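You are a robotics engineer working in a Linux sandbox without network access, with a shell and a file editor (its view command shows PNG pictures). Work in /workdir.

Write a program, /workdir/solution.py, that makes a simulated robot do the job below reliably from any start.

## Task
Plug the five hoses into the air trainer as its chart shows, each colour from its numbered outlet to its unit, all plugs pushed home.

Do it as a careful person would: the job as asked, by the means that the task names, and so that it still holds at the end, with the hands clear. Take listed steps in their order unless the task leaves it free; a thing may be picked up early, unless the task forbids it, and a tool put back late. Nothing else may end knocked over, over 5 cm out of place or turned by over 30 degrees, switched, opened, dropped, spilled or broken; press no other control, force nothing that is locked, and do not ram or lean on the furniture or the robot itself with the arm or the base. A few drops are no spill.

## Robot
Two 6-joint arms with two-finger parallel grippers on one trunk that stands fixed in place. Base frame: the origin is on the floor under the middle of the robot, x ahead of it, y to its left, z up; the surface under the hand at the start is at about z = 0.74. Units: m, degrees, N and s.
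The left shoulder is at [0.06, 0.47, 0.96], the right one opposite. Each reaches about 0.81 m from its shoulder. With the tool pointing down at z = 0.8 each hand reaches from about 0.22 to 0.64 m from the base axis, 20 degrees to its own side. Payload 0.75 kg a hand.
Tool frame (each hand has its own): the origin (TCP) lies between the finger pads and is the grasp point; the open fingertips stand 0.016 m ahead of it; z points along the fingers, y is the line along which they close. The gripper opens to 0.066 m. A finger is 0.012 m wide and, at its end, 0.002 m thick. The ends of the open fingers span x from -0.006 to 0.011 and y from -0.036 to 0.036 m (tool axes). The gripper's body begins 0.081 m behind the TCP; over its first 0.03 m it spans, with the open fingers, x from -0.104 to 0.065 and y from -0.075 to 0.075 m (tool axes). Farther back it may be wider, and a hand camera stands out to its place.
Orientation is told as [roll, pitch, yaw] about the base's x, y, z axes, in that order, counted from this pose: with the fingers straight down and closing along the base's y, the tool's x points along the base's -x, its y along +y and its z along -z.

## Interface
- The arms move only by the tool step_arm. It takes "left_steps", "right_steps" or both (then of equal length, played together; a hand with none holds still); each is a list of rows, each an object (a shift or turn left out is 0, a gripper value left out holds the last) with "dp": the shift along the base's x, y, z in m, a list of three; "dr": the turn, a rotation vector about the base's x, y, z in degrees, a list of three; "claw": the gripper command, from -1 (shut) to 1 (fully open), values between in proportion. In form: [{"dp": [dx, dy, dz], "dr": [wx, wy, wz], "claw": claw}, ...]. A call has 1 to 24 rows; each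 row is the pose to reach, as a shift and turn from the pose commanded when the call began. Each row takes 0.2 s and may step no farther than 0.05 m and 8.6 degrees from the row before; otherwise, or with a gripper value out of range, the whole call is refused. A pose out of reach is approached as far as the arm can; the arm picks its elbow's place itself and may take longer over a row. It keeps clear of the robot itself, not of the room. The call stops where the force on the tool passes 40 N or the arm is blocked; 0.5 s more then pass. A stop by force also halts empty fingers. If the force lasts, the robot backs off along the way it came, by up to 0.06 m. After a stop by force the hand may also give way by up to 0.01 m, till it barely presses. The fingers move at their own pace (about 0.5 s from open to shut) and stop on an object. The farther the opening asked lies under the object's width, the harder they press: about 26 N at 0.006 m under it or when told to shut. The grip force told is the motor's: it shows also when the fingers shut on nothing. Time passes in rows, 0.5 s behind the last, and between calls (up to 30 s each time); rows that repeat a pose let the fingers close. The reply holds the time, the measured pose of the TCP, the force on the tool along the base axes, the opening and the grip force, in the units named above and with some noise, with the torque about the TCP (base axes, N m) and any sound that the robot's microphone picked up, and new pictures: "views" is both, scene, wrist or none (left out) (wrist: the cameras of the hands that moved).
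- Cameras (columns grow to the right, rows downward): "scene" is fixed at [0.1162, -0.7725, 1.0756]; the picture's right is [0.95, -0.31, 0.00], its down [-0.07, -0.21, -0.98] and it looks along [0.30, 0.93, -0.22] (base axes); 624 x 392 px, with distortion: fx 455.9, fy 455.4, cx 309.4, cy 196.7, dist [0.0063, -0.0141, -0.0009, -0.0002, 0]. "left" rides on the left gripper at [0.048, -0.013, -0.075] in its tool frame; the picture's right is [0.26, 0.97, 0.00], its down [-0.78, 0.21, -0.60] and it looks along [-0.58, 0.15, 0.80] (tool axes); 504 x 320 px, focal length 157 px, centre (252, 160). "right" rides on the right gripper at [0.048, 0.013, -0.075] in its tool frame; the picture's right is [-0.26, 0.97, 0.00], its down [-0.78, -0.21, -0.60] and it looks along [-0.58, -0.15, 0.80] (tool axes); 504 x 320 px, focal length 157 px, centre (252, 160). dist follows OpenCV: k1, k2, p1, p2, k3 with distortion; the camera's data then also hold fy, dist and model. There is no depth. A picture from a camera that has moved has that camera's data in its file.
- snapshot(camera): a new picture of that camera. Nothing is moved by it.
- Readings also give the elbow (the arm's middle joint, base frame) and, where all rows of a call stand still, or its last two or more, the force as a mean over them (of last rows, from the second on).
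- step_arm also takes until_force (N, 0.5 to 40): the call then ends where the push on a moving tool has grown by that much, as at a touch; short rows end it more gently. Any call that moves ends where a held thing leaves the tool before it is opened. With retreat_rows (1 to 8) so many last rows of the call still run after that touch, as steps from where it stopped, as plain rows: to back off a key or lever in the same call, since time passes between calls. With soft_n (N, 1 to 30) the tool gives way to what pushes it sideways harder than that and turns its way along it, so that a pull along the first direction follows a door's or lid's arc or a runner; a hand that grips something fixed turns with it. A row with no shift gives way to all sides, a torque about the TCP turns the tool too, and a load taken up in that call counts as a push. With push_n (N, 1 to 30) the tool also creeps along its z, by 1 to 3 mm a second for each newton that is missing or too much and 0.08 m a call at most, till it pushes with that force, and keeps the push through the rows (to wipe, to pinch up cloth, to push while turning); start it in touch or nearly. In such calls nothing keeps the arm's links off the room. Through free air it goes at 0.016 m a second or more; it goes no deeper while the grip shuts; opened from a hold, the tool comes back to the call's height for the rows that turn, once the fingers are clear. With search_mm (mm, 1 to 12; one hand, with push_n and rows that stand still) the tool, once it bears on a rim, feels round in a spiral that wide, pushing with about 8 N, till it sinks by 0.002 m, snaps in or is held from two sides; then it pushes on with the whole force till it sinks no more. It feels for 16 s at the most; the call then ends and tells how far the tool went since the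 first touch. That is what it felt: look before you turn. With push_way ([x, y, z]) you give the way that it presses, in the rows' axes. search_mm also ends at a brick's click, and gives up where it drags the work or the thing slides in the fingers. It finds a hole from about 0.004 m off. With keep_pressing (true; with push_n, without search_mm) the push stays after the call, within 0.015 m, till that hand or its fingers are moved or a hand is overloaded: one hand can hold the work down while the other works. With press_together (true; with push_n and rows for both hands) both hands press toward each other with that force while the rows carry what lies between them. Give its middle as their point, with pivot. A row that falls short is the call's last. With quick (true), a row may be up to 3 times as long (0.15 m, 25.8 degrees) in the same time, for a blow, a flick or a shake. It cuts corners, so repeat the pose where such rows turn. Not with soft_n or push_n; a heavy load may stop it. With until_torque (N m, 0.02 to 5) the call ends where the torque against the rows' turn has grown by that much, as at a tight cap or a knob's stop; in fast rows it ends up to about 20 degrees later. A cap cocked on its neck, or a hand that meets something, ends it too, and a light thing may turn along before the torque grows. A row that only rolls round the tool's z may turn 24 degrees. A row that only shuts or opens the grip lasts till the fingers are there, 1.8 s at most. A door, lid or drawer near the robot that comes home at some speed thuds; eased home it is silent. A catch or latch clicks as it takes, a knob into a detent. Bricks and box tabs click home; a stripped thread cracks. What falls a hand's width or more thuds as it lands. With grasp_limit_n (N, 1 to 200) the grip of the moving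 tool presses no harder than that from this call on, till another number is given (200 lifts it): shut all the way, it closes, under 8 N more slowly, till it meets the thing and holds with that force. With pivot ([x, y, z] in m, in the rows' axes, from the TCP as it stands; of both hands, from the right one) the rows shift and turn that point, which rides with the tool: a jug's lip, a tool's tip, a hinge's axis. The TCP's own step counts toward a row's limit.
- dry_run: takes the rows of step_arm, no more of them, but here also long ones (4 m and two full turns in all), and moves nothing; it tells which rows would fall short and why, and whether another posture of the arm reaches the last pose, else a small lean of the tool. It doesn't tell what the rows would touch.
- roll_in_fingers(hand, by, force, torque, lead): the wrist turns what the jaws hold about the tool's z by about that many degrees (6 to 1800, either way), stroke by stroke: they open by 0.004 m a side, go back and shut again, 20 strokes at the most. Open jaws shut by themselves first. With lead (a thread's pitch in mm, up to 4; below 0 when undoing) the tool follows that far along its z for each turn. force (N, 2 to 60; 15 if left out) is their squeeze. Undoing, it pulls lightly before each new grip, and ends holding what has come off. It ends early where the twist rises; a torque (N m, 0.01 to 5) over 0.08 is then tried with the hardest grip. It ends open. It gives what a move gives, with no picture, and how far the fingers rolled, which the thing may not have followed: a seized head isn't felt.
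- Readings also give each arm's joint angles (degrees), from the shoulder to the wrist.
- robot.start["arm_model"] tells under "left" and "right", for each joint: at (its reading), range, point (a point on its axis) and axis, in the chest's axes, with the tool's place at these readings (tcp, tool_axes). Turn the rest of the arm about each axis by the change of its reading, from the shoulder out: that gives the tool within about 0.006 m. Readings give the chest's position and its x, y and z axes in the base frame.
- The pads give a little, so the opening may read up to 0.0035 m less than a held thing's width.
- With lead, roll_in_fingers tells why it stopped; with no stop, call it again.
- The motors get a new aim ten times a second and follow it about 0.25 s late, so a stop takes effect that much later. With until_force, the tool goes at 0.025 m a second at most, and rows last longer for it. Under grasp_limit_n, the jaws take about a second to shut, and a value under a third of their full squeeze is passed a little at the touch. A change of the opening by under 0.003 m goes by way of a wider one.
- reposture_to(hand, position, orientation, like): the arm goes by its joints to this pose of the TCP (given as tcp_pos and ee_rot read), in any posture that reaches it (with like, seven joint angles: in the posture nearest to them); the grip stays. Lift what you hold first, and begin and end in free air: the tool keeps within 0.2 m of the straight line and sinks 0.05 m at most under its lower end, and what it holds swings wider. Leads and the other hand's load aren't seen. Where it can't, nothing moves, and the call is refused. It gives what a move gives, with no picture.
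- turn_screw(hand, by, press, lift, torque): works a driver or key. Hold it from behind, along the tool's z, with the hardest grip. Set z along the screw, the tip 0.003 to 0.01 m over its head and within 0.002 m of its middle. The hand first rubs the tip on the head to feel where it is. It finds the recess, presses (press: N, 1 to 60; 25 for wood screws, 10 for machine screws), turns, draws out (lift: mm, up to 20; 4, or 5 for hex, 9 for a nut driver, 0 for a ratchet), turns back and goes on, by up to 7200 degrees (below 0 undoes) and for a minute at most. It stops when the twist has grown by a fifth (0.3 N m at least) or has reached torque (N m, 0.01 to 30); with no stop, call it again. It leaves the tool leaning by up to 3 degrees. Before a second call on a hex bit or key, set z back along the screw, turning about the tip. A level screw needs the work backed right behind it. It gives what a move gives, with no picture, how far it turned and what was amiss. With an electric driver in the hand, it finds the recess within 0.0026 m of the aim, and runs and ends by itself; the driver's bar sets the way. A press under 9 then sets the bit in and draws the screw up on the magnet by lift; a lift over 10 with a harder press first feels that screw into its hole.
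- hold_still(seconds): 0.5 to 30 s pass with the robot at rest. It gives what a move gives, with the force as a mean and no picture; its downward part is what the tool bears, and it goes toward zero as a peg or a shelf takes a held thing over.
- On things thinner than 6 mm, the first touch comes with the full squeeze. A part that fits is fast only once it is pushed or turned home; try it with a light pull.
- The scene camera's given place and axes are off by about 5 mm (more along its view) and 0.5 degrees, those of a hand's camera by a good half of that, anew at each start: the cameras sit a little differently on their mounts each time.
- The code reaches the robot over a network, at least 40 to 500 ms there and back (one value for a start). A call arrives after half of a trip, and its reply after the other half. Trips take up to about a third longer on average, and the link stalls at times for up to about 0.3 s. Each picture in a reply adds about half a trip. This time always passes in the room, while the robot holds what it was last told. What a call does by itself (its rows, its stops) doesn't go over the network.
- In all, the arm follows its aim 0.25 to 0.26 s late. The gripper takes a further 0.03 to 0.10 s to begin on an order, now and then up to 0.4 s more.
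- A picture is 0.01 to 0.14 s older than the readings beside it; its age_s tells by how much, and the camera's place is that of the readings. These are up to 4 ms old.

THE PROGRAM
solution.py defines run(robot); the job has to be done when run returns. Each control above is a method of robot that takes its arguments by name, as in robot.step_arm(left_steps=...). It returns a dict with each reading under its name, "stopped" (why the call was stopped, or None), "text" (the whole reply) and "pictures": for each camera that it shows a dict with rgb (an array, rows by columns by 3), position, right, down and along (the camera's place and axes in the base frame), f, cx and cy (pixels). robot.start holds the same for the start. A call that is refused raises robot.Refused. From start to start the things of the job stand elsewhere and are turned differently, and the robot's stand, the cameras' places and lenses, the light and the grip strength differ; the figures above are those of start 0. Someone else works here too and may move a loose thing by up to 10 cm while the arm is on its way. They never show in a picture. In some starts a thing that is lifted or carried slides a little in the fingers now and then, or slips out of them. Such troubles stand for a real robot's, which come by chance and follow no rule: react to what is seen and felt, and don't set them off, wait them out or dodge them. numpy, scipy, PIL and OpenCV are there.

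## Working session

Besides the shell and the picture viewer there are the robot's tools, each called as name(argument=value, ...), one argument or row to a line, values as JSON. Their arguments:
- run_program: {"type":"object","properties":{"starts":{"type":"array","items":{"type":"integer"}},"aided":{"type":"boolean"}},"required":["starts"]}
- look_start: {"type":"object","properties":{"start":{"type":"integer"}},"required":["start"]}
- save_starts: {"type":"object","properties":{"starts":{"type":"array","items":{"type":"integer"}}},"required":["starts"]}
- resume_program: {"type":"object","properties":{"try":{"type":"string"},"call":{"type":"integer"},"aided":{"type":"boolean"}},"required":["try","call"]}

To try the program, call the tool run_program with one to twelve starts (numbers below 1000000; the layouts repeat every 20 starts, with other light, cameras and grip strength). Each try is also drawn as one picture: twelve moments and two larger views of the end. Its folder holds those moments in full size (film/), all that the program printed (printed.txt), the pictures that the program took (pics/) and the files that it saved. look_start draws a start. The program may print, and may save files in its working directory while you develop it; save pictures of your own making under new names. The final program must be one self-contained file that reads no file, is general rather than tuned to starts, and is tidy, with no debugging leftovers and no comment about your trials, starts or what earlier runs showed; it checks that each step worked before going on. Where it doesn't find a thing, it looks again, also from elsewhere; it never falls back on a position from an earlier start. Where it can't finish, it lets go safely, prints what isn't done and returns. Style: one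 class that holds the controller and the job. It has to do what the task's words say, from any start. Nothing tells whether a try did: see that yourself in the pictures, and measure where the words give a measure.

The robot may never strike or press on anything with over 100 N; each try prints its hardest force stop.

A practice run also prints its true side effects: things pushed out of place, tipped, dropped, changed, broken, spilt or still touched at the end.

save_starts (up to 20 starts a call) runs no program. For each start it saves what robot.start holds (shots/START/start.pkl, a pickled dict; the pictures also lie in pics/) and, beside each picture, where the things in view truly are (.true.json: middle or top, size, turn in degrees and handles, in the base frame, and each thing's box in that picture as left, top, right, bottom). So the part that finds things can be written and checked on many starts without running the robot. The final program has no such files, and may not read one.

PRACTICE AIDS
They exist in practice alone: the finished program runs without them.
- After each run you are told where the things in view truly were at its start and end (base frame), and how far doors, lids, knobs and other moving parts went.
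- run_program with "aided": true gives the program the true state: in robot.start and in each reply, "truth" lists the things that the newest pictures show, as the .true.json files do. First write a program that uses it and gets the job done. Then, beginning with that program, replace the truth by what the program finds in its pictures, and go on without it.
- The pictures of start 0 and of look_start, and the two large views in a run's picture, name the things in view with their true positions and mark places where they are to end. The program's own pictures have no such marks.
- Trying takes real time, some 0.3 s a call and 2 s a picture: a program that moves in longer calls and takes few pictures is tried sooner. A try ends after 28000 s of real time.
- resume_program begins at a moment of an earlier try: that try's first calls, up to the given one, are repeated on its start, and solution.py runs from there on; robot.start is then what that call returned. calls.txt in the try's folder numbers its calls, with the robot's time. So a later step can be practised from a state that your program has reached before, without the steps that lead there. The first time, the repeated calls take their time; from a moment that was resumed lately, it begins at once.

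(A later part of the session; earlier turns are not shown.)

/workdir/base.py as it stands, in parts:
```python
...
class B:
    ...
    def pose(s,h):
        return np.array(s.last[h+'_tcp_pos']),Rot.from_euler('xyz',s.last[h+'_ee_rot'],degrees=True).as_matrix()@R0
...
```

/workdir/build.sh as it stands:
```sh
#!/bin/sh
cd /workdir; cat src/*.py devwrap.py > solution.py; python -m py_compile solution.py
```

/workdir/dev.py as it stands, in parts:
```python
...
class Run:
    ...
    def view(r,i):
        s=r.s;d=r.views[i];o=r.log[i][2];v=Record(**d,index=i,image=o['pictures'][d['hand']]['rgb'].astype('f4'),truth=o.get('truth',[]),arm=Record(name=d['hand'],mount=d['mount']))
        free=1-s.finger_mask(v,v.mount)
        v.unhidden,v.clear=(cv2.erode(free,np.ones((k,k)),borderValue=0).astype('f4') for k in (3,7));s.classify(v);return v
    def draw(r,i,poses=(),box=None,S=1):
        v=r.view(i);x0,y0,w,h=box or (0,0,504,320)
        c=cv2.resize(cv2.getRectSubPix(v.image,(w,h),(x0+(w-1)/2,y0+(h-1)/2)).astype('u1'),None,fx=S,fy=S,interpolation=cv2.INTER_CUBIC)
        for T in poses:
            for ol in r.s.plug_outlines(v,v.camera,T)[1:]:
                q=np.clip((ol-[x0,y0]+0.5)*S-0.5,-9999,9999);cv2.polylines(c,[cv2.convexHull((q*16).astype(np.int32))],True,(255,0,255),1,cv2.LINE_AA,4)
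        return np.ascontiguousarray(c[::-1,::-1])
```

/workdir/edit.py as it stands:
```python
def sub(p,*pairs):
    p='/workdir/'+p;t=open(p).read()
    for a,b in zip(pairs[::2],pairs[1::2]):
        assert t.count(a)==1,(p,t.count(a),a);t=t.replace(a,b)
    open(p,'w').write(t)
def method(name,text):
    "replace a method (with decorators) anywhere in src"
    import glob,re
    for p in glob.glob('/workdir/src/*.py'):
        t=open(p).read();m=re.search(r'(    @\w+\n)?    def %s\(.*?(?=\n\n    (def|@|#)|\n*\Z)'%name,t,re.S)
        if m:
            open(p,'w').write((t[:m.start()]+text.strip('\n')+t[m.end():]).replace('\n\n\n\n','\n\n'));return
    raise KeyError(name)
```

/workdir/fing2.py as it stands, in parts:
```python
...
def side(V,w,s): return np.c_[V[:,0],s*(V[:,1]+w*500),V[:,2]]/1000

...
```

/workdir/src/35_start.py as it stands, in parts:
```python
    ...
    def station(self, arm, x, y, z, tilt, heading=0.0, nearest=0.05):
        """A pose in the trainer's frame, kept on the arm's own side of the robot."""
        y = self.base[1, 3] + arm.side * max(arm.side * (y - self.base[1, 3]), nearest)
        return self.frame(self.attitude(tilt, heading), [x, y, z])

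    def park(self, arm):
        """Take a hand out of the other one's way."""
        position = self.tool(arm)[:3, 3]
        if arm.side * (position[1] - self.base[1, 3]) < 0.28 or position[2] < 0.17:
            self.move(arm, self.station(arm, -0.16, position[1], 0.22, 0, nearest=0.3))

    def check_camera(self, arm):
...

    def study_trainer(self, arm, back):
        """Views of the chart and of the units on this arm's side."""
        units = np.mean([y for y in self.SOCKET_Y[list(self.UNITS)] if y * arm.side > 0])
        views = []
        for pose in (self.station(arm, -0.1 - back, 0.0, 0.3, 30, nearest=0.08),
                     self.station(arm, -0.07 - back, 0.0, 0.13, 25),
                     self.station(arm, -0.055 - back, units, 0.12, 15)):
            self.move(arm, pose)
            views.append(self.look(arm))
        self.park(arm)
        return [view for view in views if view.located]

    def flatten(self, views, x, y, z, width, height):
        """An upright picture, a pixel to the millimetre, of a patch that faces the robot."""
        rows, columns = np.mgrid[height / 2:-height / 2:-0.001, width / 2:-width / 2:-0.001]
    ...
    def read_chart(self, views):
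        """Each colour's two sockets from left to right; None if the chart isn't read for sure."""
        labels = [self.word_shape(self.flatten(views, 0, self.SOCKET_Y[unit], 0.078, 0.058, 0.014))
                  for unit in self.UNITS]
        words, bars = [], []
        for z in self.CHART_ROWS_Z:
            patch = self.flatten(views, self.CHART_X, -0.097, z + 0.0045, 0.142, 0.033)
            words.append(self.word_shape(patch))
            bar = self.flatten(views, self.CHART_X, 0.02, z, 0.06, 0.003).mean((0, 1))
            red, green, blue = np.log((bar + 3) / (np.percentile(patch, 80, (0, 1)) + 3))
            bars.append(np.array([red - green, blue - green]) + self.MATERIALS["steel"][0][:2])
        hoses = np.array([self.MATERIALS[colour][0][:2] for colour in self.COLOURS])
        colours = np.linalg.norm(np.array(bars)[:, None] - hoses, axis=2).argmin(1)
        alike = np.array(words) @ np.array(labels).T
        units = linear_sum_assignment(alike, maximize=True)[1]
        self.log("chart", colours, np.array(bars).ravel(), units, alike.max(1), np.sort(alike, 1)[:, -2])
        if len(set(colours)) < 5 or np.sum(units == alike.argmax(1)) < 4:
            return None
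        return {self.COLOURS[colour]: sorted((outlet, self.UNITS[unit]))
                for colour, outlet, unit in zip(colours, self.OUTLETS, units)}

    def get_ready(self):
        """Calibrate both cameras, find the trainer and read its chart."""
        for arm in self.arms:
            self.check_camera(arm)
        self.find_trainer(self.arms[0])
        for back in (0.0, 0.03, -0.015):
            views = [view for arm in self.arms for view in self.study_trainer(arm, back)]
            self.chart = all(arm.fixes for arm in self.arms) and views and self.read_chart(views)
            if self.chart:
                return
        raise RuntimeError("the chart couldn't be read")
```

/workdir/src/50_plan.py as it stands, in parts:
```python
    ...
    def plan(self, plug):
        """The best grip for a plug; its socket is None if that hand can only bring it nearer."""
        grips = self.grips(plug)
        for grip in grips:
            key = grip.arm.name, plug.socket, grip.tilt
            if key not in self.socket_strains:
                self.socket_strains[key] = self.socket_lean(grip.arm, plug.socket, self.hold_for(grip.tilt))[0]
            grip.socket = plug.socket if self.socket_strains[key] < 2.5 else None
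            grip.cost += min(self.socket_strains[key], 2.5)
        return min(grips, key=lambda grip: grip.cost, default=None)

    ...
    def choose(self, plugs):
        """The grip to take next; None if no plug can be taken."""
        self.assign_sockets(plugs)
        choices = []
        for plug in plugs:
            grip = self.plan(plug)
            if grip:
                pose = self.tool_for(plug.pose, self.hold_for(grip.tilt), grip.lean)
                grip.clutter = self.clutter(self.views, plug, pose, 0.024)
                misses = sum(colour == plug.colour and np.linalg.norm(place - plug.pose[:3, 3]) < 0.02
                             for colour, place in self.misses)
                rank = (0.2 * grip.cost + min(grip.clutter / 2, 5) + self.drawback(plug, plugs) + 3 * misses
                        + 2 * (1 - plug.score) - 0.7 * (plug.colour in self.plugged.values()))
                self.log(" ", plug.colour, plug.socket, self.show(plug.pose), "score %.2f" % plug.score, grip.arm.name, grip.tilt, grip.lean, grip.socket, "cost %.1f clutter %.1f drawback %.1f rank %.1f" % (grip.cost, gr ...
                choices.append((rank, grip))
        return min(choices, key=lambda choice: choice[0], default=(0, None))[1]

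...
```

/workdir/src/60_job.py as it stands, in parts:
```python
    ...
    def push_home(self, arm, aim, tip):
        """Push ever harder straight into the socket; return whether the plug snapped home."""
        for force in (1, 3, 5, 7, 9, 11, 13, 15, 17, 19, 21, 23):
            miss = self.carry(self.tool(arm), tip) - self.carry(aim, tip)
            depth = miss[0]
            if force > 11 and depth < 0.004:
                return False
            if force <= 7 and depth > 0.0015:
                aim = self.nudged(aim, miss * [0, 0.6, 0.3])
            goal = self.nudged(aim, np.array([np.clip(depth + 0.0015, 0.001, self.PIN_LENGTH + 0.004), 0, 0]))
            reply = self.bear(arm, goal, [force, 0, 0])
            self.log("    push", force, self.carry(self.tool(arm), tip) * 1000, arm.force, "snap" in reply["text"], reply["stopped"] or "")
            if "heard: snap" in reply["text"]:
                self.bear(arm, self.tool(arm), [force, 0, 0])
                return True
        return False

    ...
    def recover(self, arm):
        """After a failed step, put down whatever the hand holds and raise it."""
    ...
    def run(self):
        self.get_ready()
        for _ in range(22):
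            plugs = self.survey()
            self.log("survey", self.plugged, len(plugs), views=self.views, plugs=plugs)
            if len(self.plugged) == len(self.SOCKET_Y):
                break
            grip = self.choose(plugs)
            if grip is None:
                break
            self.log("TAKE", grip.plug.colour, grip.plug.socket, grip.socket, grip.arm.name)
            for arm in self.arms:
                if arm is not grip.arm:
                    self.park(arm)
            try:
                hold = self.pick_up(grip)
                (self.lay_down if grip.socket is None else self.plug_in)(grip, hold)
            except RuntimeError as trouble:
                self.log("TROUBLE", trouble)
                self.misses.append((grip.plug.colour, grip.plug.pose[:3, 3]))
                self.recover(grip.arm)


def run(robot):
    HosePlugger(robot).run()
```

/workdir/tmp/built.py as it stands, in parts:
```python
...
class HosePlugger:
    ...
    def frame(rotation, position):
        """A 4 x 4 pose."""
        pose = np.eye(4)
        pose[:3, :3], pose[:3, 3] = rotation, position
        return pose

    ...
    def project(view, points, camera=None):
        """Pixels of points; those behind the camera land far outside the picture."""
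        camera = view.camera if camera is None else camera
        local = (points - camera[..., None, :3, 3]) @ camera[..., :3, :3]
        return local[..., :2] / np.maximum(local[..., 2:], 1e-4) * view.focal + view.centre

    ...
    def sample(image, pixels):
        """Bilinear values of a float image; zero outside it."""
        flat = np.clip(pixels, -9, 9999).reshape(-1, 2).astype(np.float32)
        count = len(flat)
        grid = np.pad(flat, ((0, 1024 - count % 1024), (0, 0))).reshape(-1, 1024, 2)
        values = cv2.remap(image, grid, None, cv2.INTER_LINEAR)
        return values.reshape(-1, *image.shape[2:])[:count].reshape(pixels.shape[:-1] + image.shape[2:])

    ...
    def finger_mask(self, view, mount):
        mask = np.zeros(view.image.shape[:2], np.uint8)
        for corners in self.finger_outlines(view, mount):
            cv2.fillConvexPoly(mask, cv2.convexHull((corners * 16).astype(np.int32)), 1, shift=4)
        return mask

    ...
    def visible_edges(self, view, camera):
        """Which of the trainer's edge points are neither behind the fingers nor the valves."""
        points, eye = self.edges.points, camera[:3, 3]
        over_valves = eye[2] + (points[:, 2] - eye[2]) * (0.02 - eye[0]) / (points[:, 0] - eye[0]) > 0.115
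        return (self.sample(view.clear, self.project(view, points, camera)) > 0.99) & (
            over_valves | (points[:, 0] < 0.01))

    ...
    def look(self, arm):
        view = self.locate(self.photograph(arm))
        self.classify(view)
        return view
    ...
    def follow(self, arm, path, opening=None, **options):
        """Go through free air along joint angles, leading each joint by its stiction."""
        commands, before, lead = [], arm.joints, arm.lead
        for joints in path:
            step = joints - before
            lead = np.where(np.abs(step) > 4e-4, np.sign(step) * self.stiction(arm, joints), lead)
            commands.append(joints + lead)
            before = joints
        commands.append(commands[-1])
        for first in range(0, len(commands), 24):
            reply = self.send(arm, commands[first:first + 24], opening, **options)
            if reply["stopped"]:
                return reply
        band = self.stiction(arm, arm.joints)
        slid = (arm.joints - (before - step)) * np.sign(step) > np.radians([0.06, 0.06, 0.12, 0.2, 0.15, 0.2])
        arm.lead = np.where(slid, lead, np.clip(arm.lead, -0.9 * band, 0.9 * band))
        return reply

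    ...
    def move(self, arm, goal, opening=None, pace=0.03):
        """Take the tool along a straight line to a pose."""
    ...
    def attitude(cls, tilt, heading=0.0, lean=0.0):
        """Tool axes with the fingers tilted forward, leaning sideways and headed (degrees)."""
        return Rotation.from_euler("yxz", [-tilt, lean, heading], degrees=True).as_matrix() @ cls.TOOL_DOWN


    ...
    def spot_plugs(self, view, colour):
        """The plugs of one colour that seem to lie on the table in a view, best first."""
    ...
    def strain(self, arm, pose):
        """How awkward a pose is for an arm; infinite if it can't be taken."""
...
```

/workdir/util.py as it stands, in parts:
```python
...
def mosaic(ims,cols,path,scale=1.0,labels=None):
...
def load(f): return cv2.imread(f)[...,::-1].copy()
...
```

View /workdir/tmp/m.png

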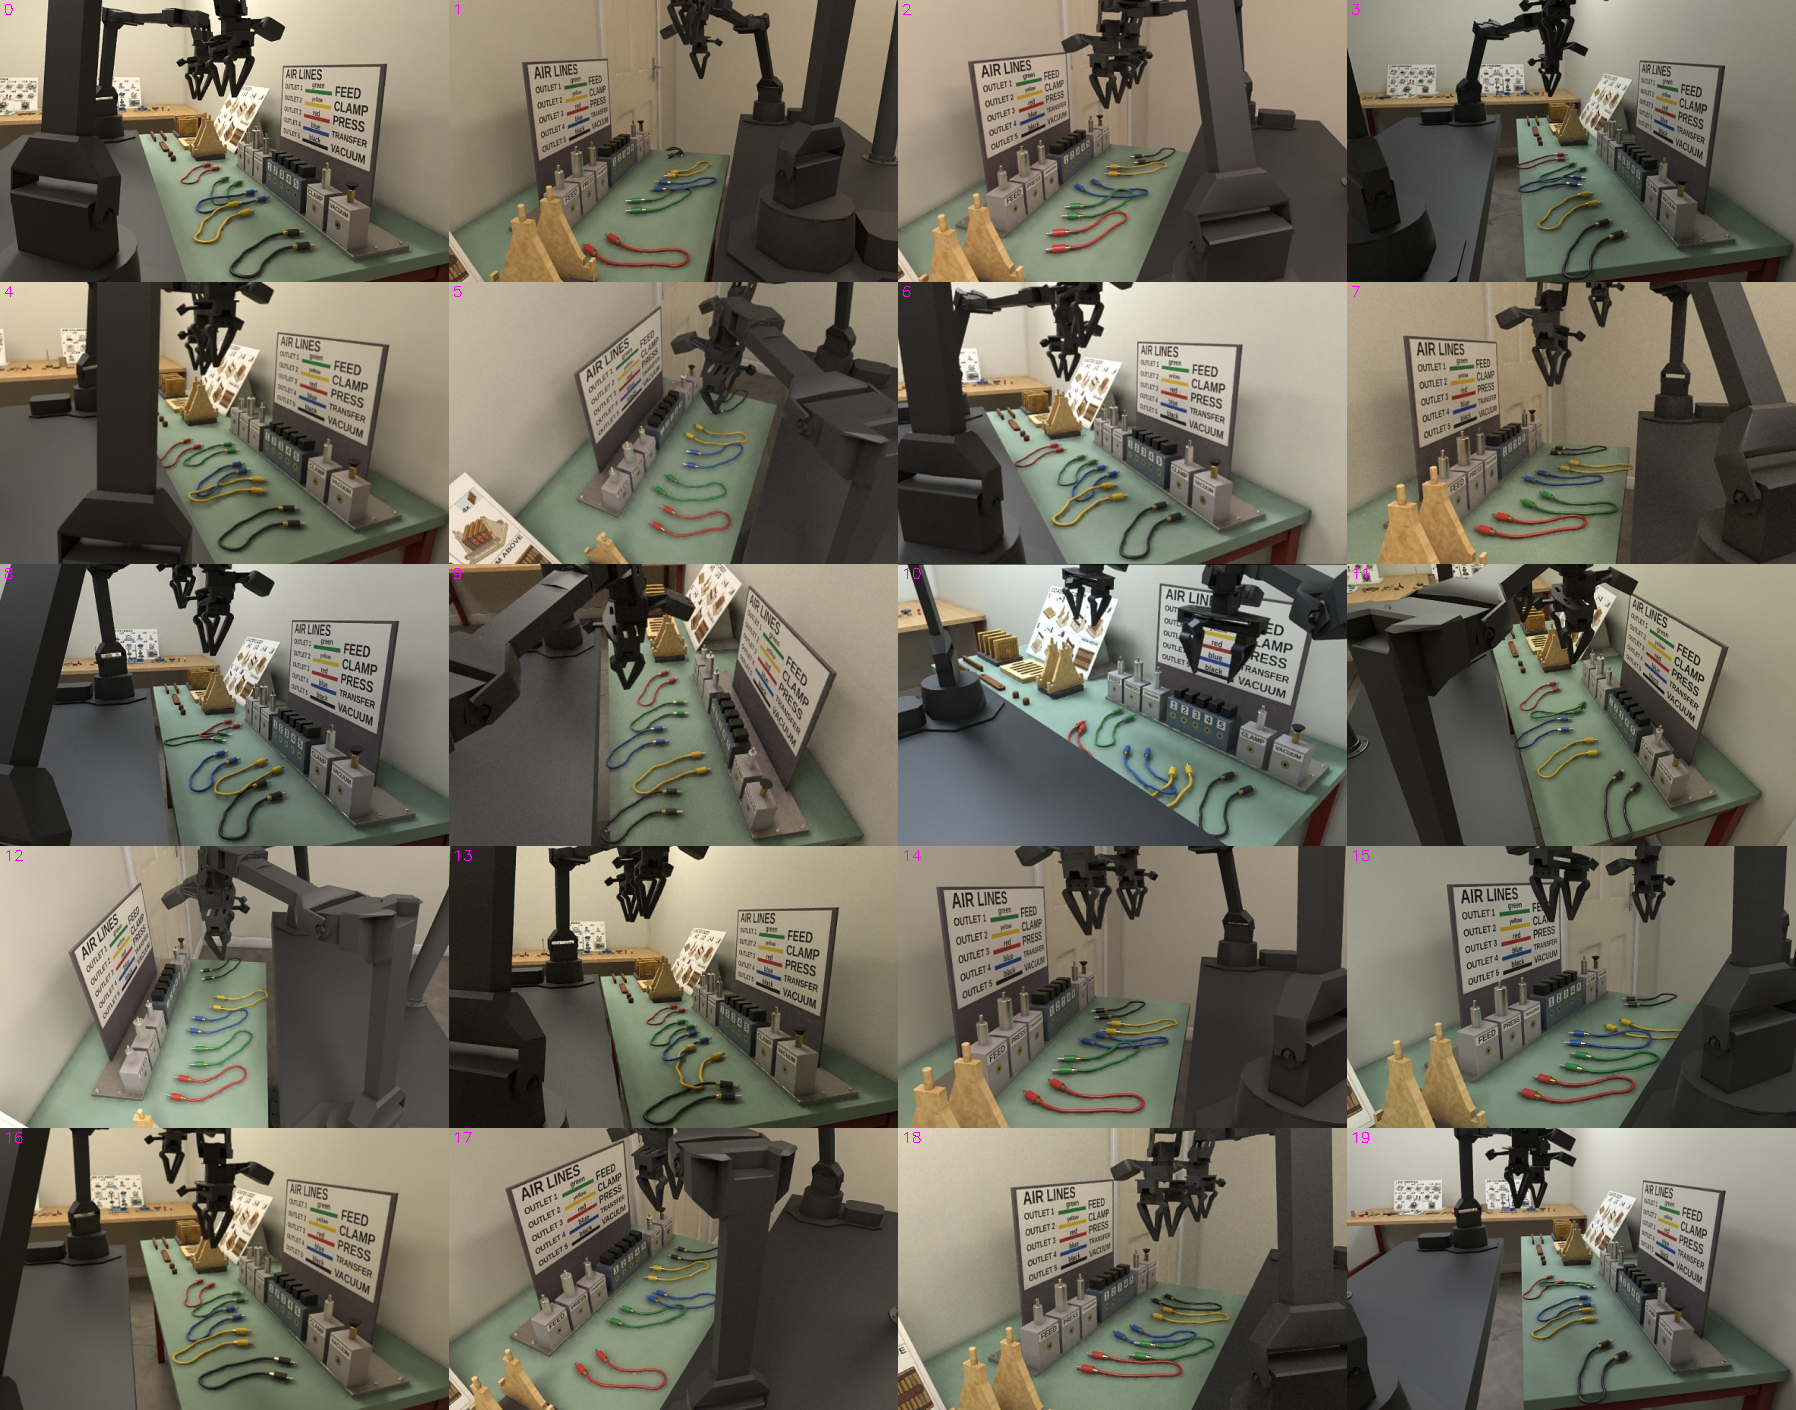

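```bash
cd /workdir && grep -v "^[0-9]*   [a-z]* [0-9] (" runs/016_start3/dev.txt | grep -v push | cut -c1-170 | head -70; python - <<'E'
from dev import *
ims=[];L=[]
for n in ('016_start0','016_start3'):
    r=Run(n)
    for k,i,P in r.notes:
        if k=='hold' and (n[-1]=='3' or len(ims)<4): ims.append(r.draw(i,[],(192,90,120,130),3));L.append(i)
mosaic(ims,4,'tmp/m.png',1,L)
E
```

```text
24 chart [1 3 0 2 4] [-0.63 -0.46  0.29 -0.99  1.11 -0.03 -0.25  0.66  0.2  -0.04] [0 2 1 3 4] [0.11 0.08 0.83 0.22 0.65] [0.06 0.07 0.11 0.02 0.31]
38 chart [1 3 0 2 4] [-0.61 -0.47  0.29 -0.92  1.06 -0.04 -0.21  0.65  0.19 -0.07] [0 3 2 1 4] [0.9  0.38 0.14 0.13 0.19] [ 0.28  0.21 -0.    0.1   0.09]
52 chart [1 3 0 2 4] [-0.65 -0.47  0.29 -1.01  1.11 -0.04 -0.25  0.66  0.21 -0.05] [1 3 0 2 4] [0.07 0.39 0.11 0.09 0.61] [-0.01  0.25  0.04  0.09  0.35]
56 survey {} 10
56 TAKE green 1 1 left
60 again (-121.5 208.5 7.5 h31 p0) 0.87 (-124.0 205.9 8.5 h35 p-4) true(-123.6 206.9 7.1 h31 p0)
63   at clutter 0.8 0 0.03 [-0.29  0.18  1.34]
70 hold (-38.1 228.0 48.2 h-0 p0) (-36.9 228.2 48.3 h-1 p2) true(-37.0 228.0 47.9 h-1 p2) like 0.19
75   aimed 0 [-2.29  0.26 -0.4 ]
91 survey {1: 'green'} 8
91 TAKE blue 2 2 left
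95 again (-122.2 95.5 7.5 h-23 p0) 0.98 (-123.9 95.6 6.7 h-23 p1) true(-124.8 95.8 8.0 h-23 p0)
99   at clutter 0.9 0 0.03 [-1.27  0.41 -0.11]
106 hold (-38.0 153.0 48.2 h-0 p0) (-37.2 153.3 48.3 h0 p0) true(-38.0 153.0 48.0 h0 p0) like 0.17
113   aimed 0 [-2.6  -0.29  0.11]
129 survey {1: 'green', 2: 'blue'} 6
129 TAKE yellow 4 4 right
133 again (-126.6 -22.4 7.5 h5 p0) 0.94 (-127.6 -23.4 6.8 h9 p-1) true(-128.0 -23.3 7.0 h9 p0)
136   at clutter 1.2 0 0.03 [-0.63 -0.32 -0.01]
143 hold (-38.3 35.1 48.1 h-0 p-0) (-37.4 35.0 48.0 h0 p-0) true(-38.0 35.0 48.0 h-1 p0) like 0.21
146   aimed 8 [-1.9   0.56 -0.24]
162 survey {1: 'green', 2: 'blue', 4: 'yellow'} 6
162 TAKE yellow 8 8 right
166 again (-34.8 -70.4 7.5 h-38 p0) 0.94 (-36.5 -68.3 7.9 h-38 p-1) true(-36.6 -68.8 8.0 h-37 p0)
170   at clutter 1.6 0 0.021 [-0.31  2.66  1.98]
177 hold (-38.2 -151.7 48.4 h0 p-0) (-37.3 -151.5 48.4 h1 p-4) true(-36.0 -151.0 47.2 h1 p-1) like 0.22
183   aimed 0 [-1.43 -0.13 -0.03]
200 survey {1: 'green', 2: 'blue', 4: 'yellow', 8: 'yellow'} 4
200 TAKE black 7 7 right
204 again (-118.1 -168.6 7.5 h15 p0) 0.94 (-120.1 -169.9 7.0 h18 p-0) true(-119.9 -169.6 7.0 h17 p0)
208   at clutter 2.7 0 0.03 [0.13 2.41 1.63]
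215 hold (-37.5 -72.5 48.2 h0 p0) (-38.7 -71.9 47.6 h1 p3) true(-34.0 -73.0 41.9 h0 p2) like 0.29
222   aimed 0 [-3.6   2.68 -0.95]
240 TROUBLE the black plug has left the fingers
247 survey {1: 'green', 2: 'blue', 4: 'yellow', 8: 'yellow'} 4
247 TAKE black 9 9 right
251 again (-61.5 -200.6 7.5 h-54 p0) 0.93 (-63.6 -198.8 6.2 h-51 p1) true(-64.3 -198.5 8.0 h-51 p0)
258   at clutter 2.3 0 0.021 [-1.16  1.82  2.09]
265 hold (-37.0 -231.8 48.8 h0 p0) (-36.7 -231.8 48.3 h0 p-0) true(-36.0 -232.0 48.0 h-1 p0) like 0.17
269   aimed -8 [-1.78 -0.21 -0.06]
285 survey {1: 'green', 2: 'blue', 4: 'yellow', 8: 'yellow', 9: 'black'} 3
285 TAKE black 7 7 right
290 not located
290 TROUBLE the black plug isn't where it was seen
298 survey {1: 'green', 2: 'blue', 4: 'yellow', 8: 'yellow', 9: 'black'} 3
298 TAKE red 5 None left
302 again (-145.7 268.9 7.5 h-8 p0) 0.96 (-148.0 268.4 6.9 h-5 p-0) true(-148.0 268.2 7.0 h-6 p0)
305   at clutter 1.9 0 0.03 [-1.13  2.14 -0.79]
308 lay (-180.0 30.9 7.5 h-29 p0) 0
317 survey {1: 'green', 2: 'blue', 4: 'yellow', 8: 'yellow', 9: 'black'} 3
317 TAKE red 5 5 right
321 again (-179.6 37.1 7.5 h-27 p0) 0.94 (-181.1 36.2 7.2 h-27 p-0) true(-180.8 35.9 7.0 h-26 p0)
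324   at clutter 1.4 0 0.03 [0.13 2.25 0.09]
331 hold (-38.2 0.0 47.2 h0 p0) (-38.4 0.1 46.7 h-0 p1) true(-39.0 0.0 47.0 h1 p0) like 0.22
338   aimed 0 [-1.32  1.48  0.54]
356 survey {1: 'green', 2: 'blue', 4: 'yellow', 8: 'yellow', 9: 'black', 5: 'red'} 3
356 TAKE red 0 None right
360 again (-185.7 112.4 7.5 h65 p0) 0.96 (-187.8 109.6 8.3 h66 p-2) true(-187.8 110.2 8.1 h66 p3)
363   at clutter 3.5 0 0.021 [1.22 2.35 4.38]
366 lay (-200.0 120.9 7.5 h21 p0) 0
375 survey {1: 'green', 2: 'blue', 4: 'yellow', 8: 'yellow', 9: 'black', 5: 'red'} 2
375 TAKE red 0 None right
379 again (-177.1 110.4 7.5 h70 p0) 0.96 (-178.6 108.6 7.2 h74 p0) true(-178.5 109.1 8.0 h72 p0)
382   at clutter 2.7 0 0.021 [2.16 0.76 4.65]
385 lay (-180.0 120.9 7.5 h21 p0) 0
394 survey {1: 'green', 2: 'blue', 4: 'yellow', 8: 'yellow', 9: 'black', 5: 'red'} 3
394 TAKE red 0 None right
398 again (-169.1 119.5 7.5 h65 p0) 0.97 (-170.5 118.4 6.8 h66 p2) true(-170.8 119.2 7.9 h66 p1)
401   at clutter 1.6 0 0.03 [ 0.28 -0.1   0.32]
404 lay (-180.0 120.9 7.5 h21 p0) 0
```

View /workdir/tmp/m.png

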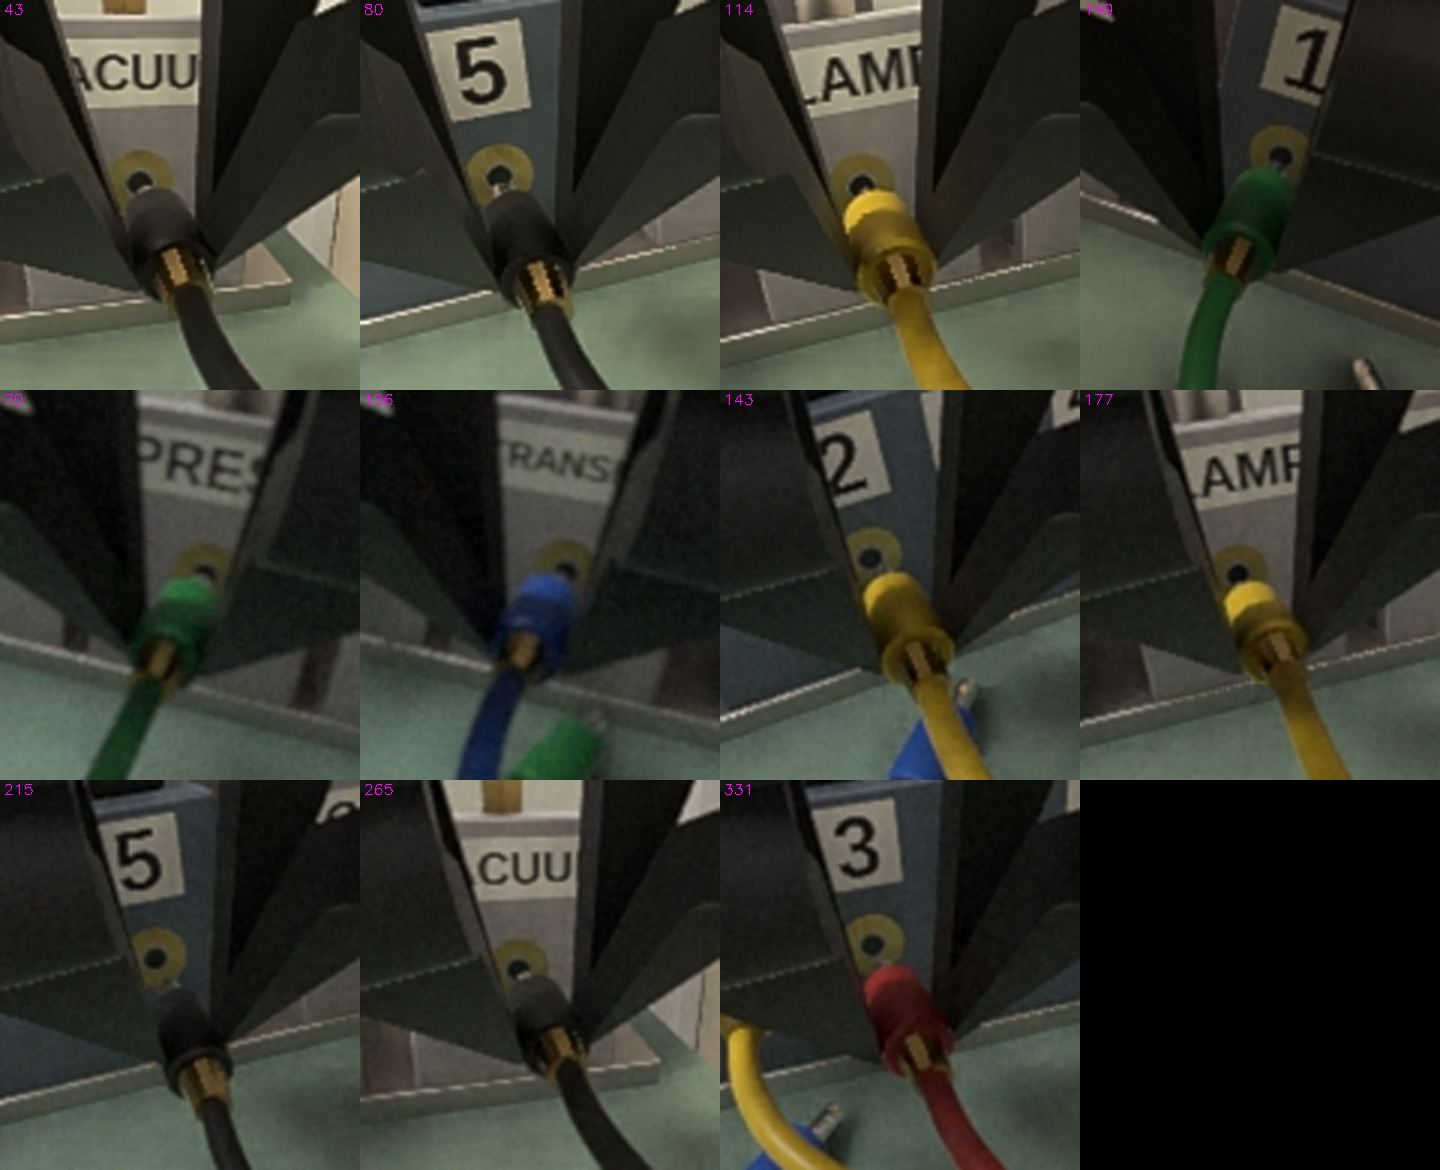

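```bash
cd /workdir && python - <<'E'
from dev import *
r=Run('016_start3')
for i in list(range(207,242)):
    n,k,o=r.log[i]
    print(i,n,len(k.get('right_steps',[])),o.get('t'),o.get('right_width'),o.get('right_grip_force'),o.get('right_tcp_pos'),(o.get('stopped') or '')[:70])
for i in list(range(258,280,2)):
    n,k,o=r.log[i];print(o.get('right_width'),end=' ')
print(r.log[214][2]['text'])
print(r.log[215][2]['text'][:600])
E
cat runs/016_start3/printed.txt | tail -5
```

```text
207 step_arm 4 306.5 0.0298 0.0 [0.4251, -0.2671, 0.7633] 
208 step_arm 2 307.5 0.017 0.1 [0.4267, -0.2658, 0.7616] 
209 step_arm 2 308.6 0.0136 24.9 [0.4274, -0.2652, 0.7612] 
210 step_arm 3 309.8 0.0133 25.0 [0.4162, -0.2745, 0.769] 
211 step_arm 7 311.8 0.0127 24.9 [0.4125, -0.2684, 0.829] 
212 step_arm 8 314.0 0.0127 24.5 [0.471, -0.1728, 0.8241] 
213 step_arm 4 315.4 0.0127 25.2 [0.5041, -0.173, 0.8172] 
214 step_arm 3 316.7 0.0127 25.3 [0.5092, -0.1735, 0.8024] 
215 snapshot 0 None None None None 
216 step_arm 3 318.1 0.0127 25.4 [0.5169, -0.1724, 0.8027] 
217 step_arm 2 319.1 0.0127 24.6 [0.5182, -0.1715, 0.8016] 
218 step_arm 2 320.1 0.0127 25.4 [0.5183, -0.1714, 0.8025] 
219 step_arm 2 321.1 0.0127 24.9 [0.5184, -0.1712, 0.8028] 
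220 step_arm 2 322.1 0.0127 25.2 [0.5184, -0.1712, 0.8034] 
221 step_arm 2 323.1 0.0127 25.3 [0.5184, -0.1704, 0.8026] 
222 step_arm 2 324.0 0.0127 24.9 [0.5187, -0.1712, 0.802] 
223 step_arm 5 325.6 0.0127 25.1 [0.5189, -0.1713, 0.802] 
224 step_arm 4 327.0 0.0124 25.1 [0.5191, -0.1707, 0.8019] 
225 step_arm 4 328.6 0.0 19.3 [0.5415, -0.1944, 0.8074] stopped in row 4 (right hand): the held thing left the tool; the comma
226 step_arm 7 330.6 0.0 19.0 [0.5422, -0.1937, 0.8066] 
227 step_arm 4 332.0 0.0 19.8 [0.5423, -0.1937, 0.8065] 
228 step_arm 4 333.3 0.0 19.7 [0.5423, -0.1937, 0.8065] 
229 step_arm 4 334.7 0.0 19.6 [0.5423, -0.1937, 0.8065] 
230 step_arm 4 336.1 0.0 19.5 [0.5424, -0.1937, 0.8064] 
231 step_arm 4 337.5 0.0 19.3 [0.5424, -0.1937, 0.8064] 
232 step_arm 4 338.9 0.0 19.7 [0.5425, -0.1937, 0.8063] 
233 step_arm 4 340.2 0.0 19.3 [0.5425, -0.1937, 0.8062] 
234 step_arm 4 341.6 0.0 19.8 [0.5425, -0.1938, 0.8062] 
235 step_arm 9 344.0 0.0 18.9 [0.5368, -0.1739, 0.7985] 
236 step_arm 6 345.8 0.0 19.1 [0.5272, -0.1695, 0.7975] 
237 step_arm 6 347.6 0.0 19.5 [0.5143, -0.167, 0.7962] 
238 step_arm 5 349.1 0.0 19.5 [0.5139, -0.1747, 0.8007] 
239 step_arm 2 350.1 0.0 19.3 [0.5111, -0.1749, 0.8001] 
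240 snapshot 0 None None None None 
241 step_arm 2 351.9 0.0229 0.1 [0.5111, -0.1748, 0.8002] 
0.0189 0.0136 0.0136 0.0136 0.0136 0.0136 0.0136 0.0136 0.0136 0.0136 0.0136 t: 316.7
left_tcp_pos: [0.3867, 0.2885, 0.9665]
left_ee_rot: [-3.9, -0.4, 0.4]
left_ft_force: [1.5, -1.1, -0.2]
left_ft_torque: [0.02, -0.04, 0.03]
left_width: 0.066
left_grip_force: 0.1
left_joint angles: [27.3, 3.9, 0.0, 103.4, 3.5, 70.6, 26.5]
left_elbow: [0.1312, 0.4329, 1.2549]
right_tcp_pos: [0.5092, -0.1735, 0.8024]
right_ee_rot: [-0.7, -26.7, 1.0]
right_ft_force: [-3.1, -2.4, 1.0]
right_ft_torque: [-0.08, 0.07, -0.04]
right_width: 0.0127
right_grip_force: 25.3
right_joint angles: [39.6, 37.1, 0.0, 90.3, -29.9, 35.3, 60.7]
right_elbow: [0.2361, -0.324, 1.1629]
right joints allow a turn about the tool's z of: [110.0, -230.0]
chest position: [-0.0003, 0.0002, 0.9599]
chest axes: [[1.0, 0.0, 0.0], [0.0, 1.0, 0.0], [0.0, 0.0, 1.0]]
taken
  File "solution.py", line 529, in move
    raise RuntimeError(f"the {arm.name} hand can't reach its goal")
RuntimeError: the left hand can't reach its goal

plugged 6 troubles 3 real 853 cpu 33
```

```bash
cd /workdir && cat > cov.py <<'E'
from dev import *
st=pickle.load(open('shots/0/start.pkl','rb'))
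def make(dx=0,dy=0,st=st):
    s=H(Record(start=st));s.base[:3,3]=[-.5-dx,.053-dy,-.74];s.log=lambda *a,**k:None;return s
def fake(s,arm,pose,opening=.066):
    v=Record(arm=arm,image=np.zeros((320,504,3),'f4'),focal=157.,centre=np.array([251.5,159.5]),opening=opening,camera=pose@arm.mount)
    v.unhidden=cv2.erode(1-s.finger_mask(v,arm.mount),np.ones((7,7)),borderValue=0).astype('f4');return v
if __name__=='__main__':
    s=make();ims=[];L=[]
    G=np.mgrid[0:-.32:-.002,.44:-.32:-.002,.015:1][...,0].transpose(1,2,0)
    def res(v):
        p=s.project(v,G);a=np.gradient(p,axis=0)/2;b=np.gradient(p,axis=1)/2
        return s.sample(v.unhidden,p)*np.sqrt(abs(a[...,0]*b[...,1]-a[...,1]*b[...,0]))
    tot=0
    for k,(x,y,z,t,h) in eval(sys.argv[1]):
        arm=s.arms[k];pose=s.frame(s.attitude(t,h),[x,y,z]);r=res(fake(s,arm,pose));tot=tot+(r>0)
        im=cv2.applyColorMap((r/1.2*255).clip(0,255).astype('u1'),cv2.COLORMAP_JET)[...,::-1].copy();im[::50]=255;im[:,20::50]=255;ims.append(im);L.append(str((k,x,y,z,t,h)))
        out=[]
        for d in ((0,0),(.05,-.05),(0,-.05),(0,.15),(.05,.1)):
            m=make(*d);out.append(round(float(m.strain(m.arms[k],pose)),1))
        print(L[-1],out,'trainer pts',s.visible_edges(Record(clear=fake(s,arm,pose).unhidden,focal=157.,centre=np.array([251.5,159.5])),pose@arm.mount).sum())
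    im=cv2.applyColorMap((tot/6*255).clip(0,255).astype('u1'),cv2.COLORMAP_JET)[...,::-1].copy();im[::50]=255;im[:,20::50]=255
    mosaic(ims+[im],3,'tmp/m.png',1,L+['count/6'])
E
python cov.py "[(0,(-.07,.12,.17,8,0)),(0,(-.17,.14,.2,0,0)),(0,(-.12,.3,.22,5,10)),(0,(-.08,.2,.2,8,15)),(0,(-.16,.2,.2,5,15)),(0,(-.13,.2,.22,8,25)),(1,(-.07,-.02,.17,8,0)),(1,(-.17,-.04,.2,0,0)),(1,(-.12,-.2,.22,5,-10))]"
```

```text
(0, -0.07, 0.12, 0.17, 8, 0) [0.0, inf, 1.2, 0.0, 0.0] trainer pts 417
(0, -0.17, 0.14, 0.2, 0, 0) [0.0, 0.2, 0.0, 0.0, 0.0] trainer pts 311
(0, -0.12, 0.3, 0.22, 5, 10) [0.0, 0.0, 0.0, 0.0, 0.0] trainer pts 291
(0, -0.08, 0.2, 0.2, 8, 15) [0.0, 0.2, 0.0, 0.0, 0.0] trainer pts 409
(0, -0.16, 0.2, 0.2, 5, 15) [0.0, 0.0, 0.0, 0.0, 0.0] trainer pts 317
(0, -0.13, 0.2, 0.22, 8, 25) [0.0, 0.0, 0.0, 0.0, 0.0] trainer pts 371
(1, -0.07, -0.02, 0.17, 8, 0) [0.0, 0.0, 0.0, inf, inf] trainer pts 470
(1, -0.17, -0.04, 0.2, 0, 0) [0.0, 0.0, 0.0, inf, 3.9] trainer pts 405
(1, -0.12, -0.2, 0.22, 5, -10) [0.0, 0.0, 0.0, 0.0, 0.0] trainer pts 351
```

View /workdir/tmp/m.png

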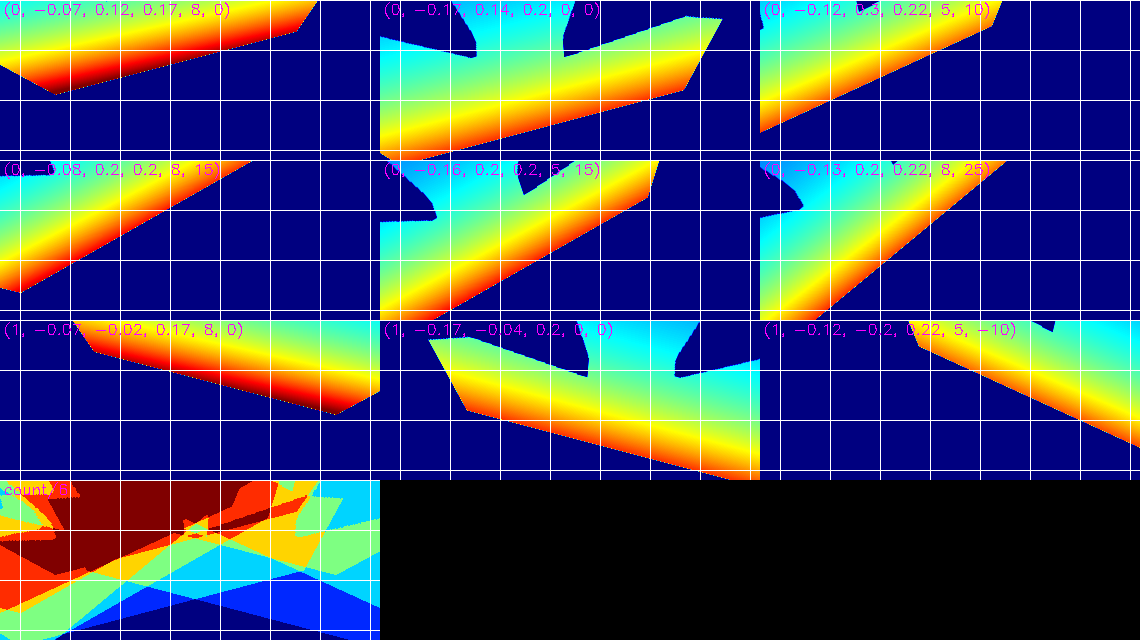

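```bash
cd /workdir && python cov.py "[(0,(-.1,.14,.19,5,-14)),(0,(-.15,.12,.19,-3,-14)),(0,(-.13,.32,.2,0,-14)),(1,(-.1,-.05,.19,5,14)),(1,(-.15,-.04,.19,-3,14)),(1,(-.13,-.2,.2,0,14)),(0,(-.17,.13,.19,-8,-14)),(1,(-.08,-.05,.19,0,14))]"
```

```text
(0, -0.1, 0.14, 0.19, 5, -14) [0.0, 2.0, 0.1, 0.0, 0.0] trainer pts 345
(0, -0.15, 0.12, 0.19, -3, -14) [0.0, 3.1, 0.3, 0.0, 0.0] trainer pts 340
(0, -0.13, 0.32, 0.2, 0, -14) [0.0, 0.0, 0.0, 0.0, 0.0] trainer pts 150
(1, -0.1, -0.05, 0.19, 5, 14) [0.0, 0.0, 0.0, inf, inf] trainer pts 419
(1, -0.15, -0.04, 0.19, -3, 14) [0.0, 0.0, 0.0, inf, inf] trainer pts 379
(1, -0.13, -0.2, 0.2, 0, 14) [0.0, 0.0, 0.0, 0.0, 0.0] trainer pts 178
(0, -0.17, 0.13, 0.19, -8, -14) [0.0, 1.9, 0.1, 0.0, 0.0] trainer pts 357
(1, -0.08, -0.05, 0.19, 0, 14) [0.0, 0.0, 0.0, inf, inf] trainer pts 388
```

View /workdir/tmp/m.png

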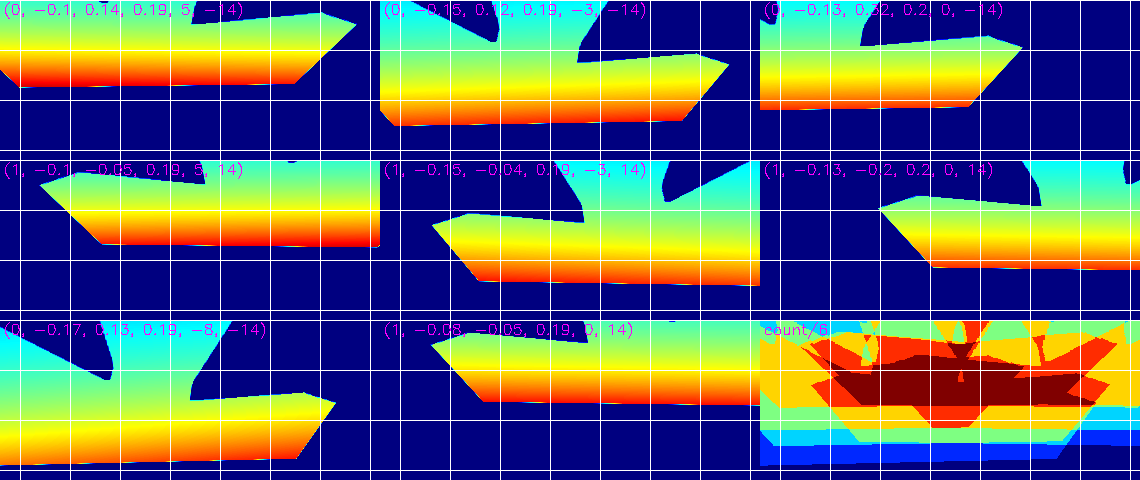

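```bash
cd /workdir && python - <<'E'
from dev import *
for n in ('016_start0','016_start3'):
    r=Run(n);hist={}
    for i in r.views:
        o=r.views[i]['origin']
        for t in r.log[i][2].get('truth',[]):
            c=o+t['centre']
            if 'plug' in t['name'] and c[0]>-.02 and abs(c[2]-.048)<.003:
                k=int(np.argmin(abs(H.SOCKET_Y-c[1])));v=(round(c[0]*1000),t['yaw'],t['tilt'])
                if not hist.get(k) or hist[k][-1][1]!=v: hist.setdefault(k,[]).append((i,v))
    for k,v in hist.items(): print(n,k,v)
E
grep -E "push|TAKE" runs/016_start0/dev.txt | awk '/TAKE/{print last2; print last; print; next} {last2=last; last=$0} END{print last}' | cut -c1-130; sed -n '/^237 TAKE/,/^271 survey/p' runs/016_start0/dev.txt | grep push
```

```text
016_start0 9 [(63, (-11, -90.0, 90)), (80, (-11, -92.0, 90)), (133, (-11, -92.0, 91))]
016_start0 7 [(98, (-10, -89.0, 91))]
016_start0 8 [(133, (-10, -90.0, 92)), (218, (-10, -92.0, 91)), (326, (-10, -92.0, 90))]
016_start0 3 [(171, (-10, -90.0, 90)), (187, (-10, -91.0, 90)), (309, (-10, -92.0, 90)), (345, (-10, -93.0, 90))]
016_start0 0 [(203, (-10, -89.0, 90)), (309, (-10, -88.0, 90))]
016_start0 4 [(236, (-10, -89.0, 90)), (270, (-10, -90.0, 91)), (326, (-11, -90.0, 92)), (345, (-11, -89.0, 92))]
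016_start0 5 [(270, (-10, -90.0, 90)), (286, (-10, -91.0, 90)), (326, (-12, -93.0, 92)), (345, (-12, -93.0, 91))]
016_start0 2 [(309, (-10, -90.0, 90))]
016_start0 1 [(363, (-10, -90.0, 90))]
016_start3 1 [(90, (-10, -90.0, 90))]
016_start3 2 [(128, (-10, -90.0, 90))]
016_start3 4 [(161, (-10, -89.0, 90))]
016_start3 8 [(199, (-10, -92.0, 91))]
016_start3 9 [(284, (-10, -91.0, 90))]
016_start3 5 [(355, (-10, -89.0, 90)), (374, (-10, -90.0, 90))]


28 TAKE black 9 9 right
54     push 13 [  12.04 -232.15   47.6 ] [-12.78  -1.13  -1.02] False 
55     push 15 [  13.97 -232.3    47.65] [-12.13  -0.95  -4.37] True 
64 TAKE black 7 7 right
89     push 11 [  8.56 -71.49  48.13] [-14.49  -4.56   2.74] False 
90     push 13 [ 11.96 -71.57  48.27] [-13.26  -2.77   0.89] True 
99 TAKE yellow 8 8 right
124     push 13 [  12.21 -152.14   47.09] [-13.71  -1.57   1.38] False 
125     push 15 [  14.25 -152.26   47.22] [-15.56  -1.32  -0.07] True 
134 TAKE green 3 3 left
162     push 11 [ 9.22 71.9  47.63] [-14.53   5.26   0.59] False 
163     push 13 [12.74 72.06 47.69] [-13.18   2.29  -1.14] True 
172 TAKE green 0 0 left
194     push 9 [  9.56 302.62  47.9 ] [-13.52   2.76   2.9 ] False 
195     push 11 [ 12.66 302.69  47.9 ] [-12.29   1.1    1.12] True 
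204 TAKE yellow 4 4 right
227     push 11 [10.26 35.42 47.17] [-14.95  -5.52   1.96] False 
228     push 13 [13.8  35.24 47.49] [-13.48  -2.95  -0.19] True 
237 TAKE red 5 5 left
261     push 13 [12.33  0.09 48.21] [-11.47  -0.17  -3.18] False 
262     push 15 [13.85  0.03 48.3 ] [-17.43   4.02   0.45] True 
271 TAKE red 2 2 left
300     push 13 [ 10.96 153.04  47.8 ] [-12.99   0.77  -0.23] False 
301     push 15 [ 13.57 152.81  48.05] [-13.52   0.61  -0.78] True 
310 TAKE blue 6 6 right
300     push 13 [ 10.96 153.04  47.8 ] [-12.99   0.77  -0.23] False 
301     push 15 [ 13.57 152.81  48.05] [-13.52   0.61  -0.78] True 
327 TAKE blue 1 1 left
355     push 15 [ 14.24 228.3   47.78] [-14.6    0.68   1.03] True 
255     push 1 [ 0.97  0.58 47.8 ] [-4.17  4.63  1.14] False 
256     push 3 [ 2.93 -0.43 48.12] [-5.49  3.43  0.48] False 
257     push 5 [ 3.89 -0.22 47.93] [-6.36  2.7   0.98] False 
258     push 7 [ 7.17 -0.4  47.93] [-7.86  2.96  0.16] False 
259     push 9 [ 9.15 -0.24 47.75] [-12.26   4.71   1.18] False 
260     push 11 [ 9.68 -0.56 47.79] [-15.05   5.48   1.46] False 
261     push 13 [12.33  0.09 48.21] [-11.47  -0.17  -3.18] False 
262     push 15 [13.85  0.03 48.3 ] [-17.43   4.02   0.45] True 
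```

```bash
cd /workdir && cp -r src src_v1 && python - <<'E'
from edit import *
method('study_trainer','''
    def study_trainer(self, arm, back):
        """Views of the chart and of the units' labels on this arm's side."""
        poses = [self.station(arm, -0.1 - back, 0.07 * arm.side - 0.03, 0.3, 30),
                 self.station(arm, -0.07 - back, 0.07 * arm.side - 0.03, 0.2, 35)]
        poses += [self.station(arm, -0.05 - back, y, 0.1, 20)
                  for y in sorted(self.SOCKET_Y[list(self.UNITS)], key=abs) if y * arm.side > 0]
        views = []
        for pose in poses:
            self.move(arm, pose)
            views.append(self.look(arm))
        self.park(arm)
        return [view for view in views if view.located]
''')
method('park','''
    def park(self, arm):
        """Take a hand out of the other one's way."""
        pose = self.station(arm, -0.12, 0.06 + 0.25 * arm.side, 0.2, 2, -14 * arm.side, 0.29)
        self.move(arm, pose, self.FULL_OPENING, 0.035)
''')
method('survey','''
    def survey(self, first):
        """Look over the table with both hands and return the loose plugs."""
        self.views = []
        for arm in sorted(self.arms, key=lambda arm: arm is not first):
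            for x, y, tilt in ((-0.085, 0.11, 5), (-0.16, 0.08, -3)):
                pose = self.station(arm, x, 0.04 + y * arm.side, 0.19, tilt, -14 * arm.side, 0.09)
                self.move(arm, pose, self.FULL_OPENING, 0.035)
                self.views.append(self.look(arm))
            self.park(arm)
            self.views.append(self.look(arm))
        plugs = []
        for colour in self.COLOURS:
            loose = 2 - list(self.plugged.values()).count(colour)
            seen = [plug for view in self.views for plug in self.spot_plugs(view, colour)] if loose else []
            kept = []
            for plug in sorted(seen, key=lambda plug: abs((plug.pose - plug.view.camera)[1, 3]) - plug.score):
                if plug.score > 0.5 and plug.pose[1, 3] < 0.43 and all(np.linalg.norm((plug.pose - old.pose)[:3, 3]) > 0.014 for old in kept):
                    kept.append(plug)
            plugs += kept[:loose]
        return plugs
''')
sub('src/60_job.py','''        for _ in range(22):
            plugs = self.survey()''','''        grip = Record(arm=self.arms[0])
        for _ in range(15):
            plugs = self.survey(grip.arm)''',
'''            for arm in self.arms:
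                if arm is not grip.arm:
                    self.park(arm)
''','',
'''            if "heard: snap" in reply["text"]:''','''            if reply["stopped"]:
                raise RuntimeError(reply["stopped"])
            if "heard: snap" in reply["text"]:''',
'''                self.recover(grip.arm)''','''                try:
                    self.recover(grip.arm)
                except RuntimeError as trouble:
                    self.log("TROUBLE", trouble)''')
sub('src/50_plan.py','''            grip.cost += min(self.socket_strains[key], 2.5)''','''            grip.cost += self.socket_strains[key] if grip.socket is not None else 8''',
'''rank = (0.2 * grip.cost + min(grip.clutter / 2, 5)''','''rank = (0.05 * grip.cost + min(grip.clutter / 8, 5) + 10 * plug.pose[1, 3]''',
'''- 0.7 * (plug.colour''','''- 2 * (plug.colour''')
sub('src/35_start.py','''        if len(set(colours)) < 5 or''','''        colours, units = [1, 3, 0, 2, 4], [0, 3, 1, 2, 4]
        if len(set(colours)) < 5 and''')
E
./build.sh
```

```text
(no output)
```

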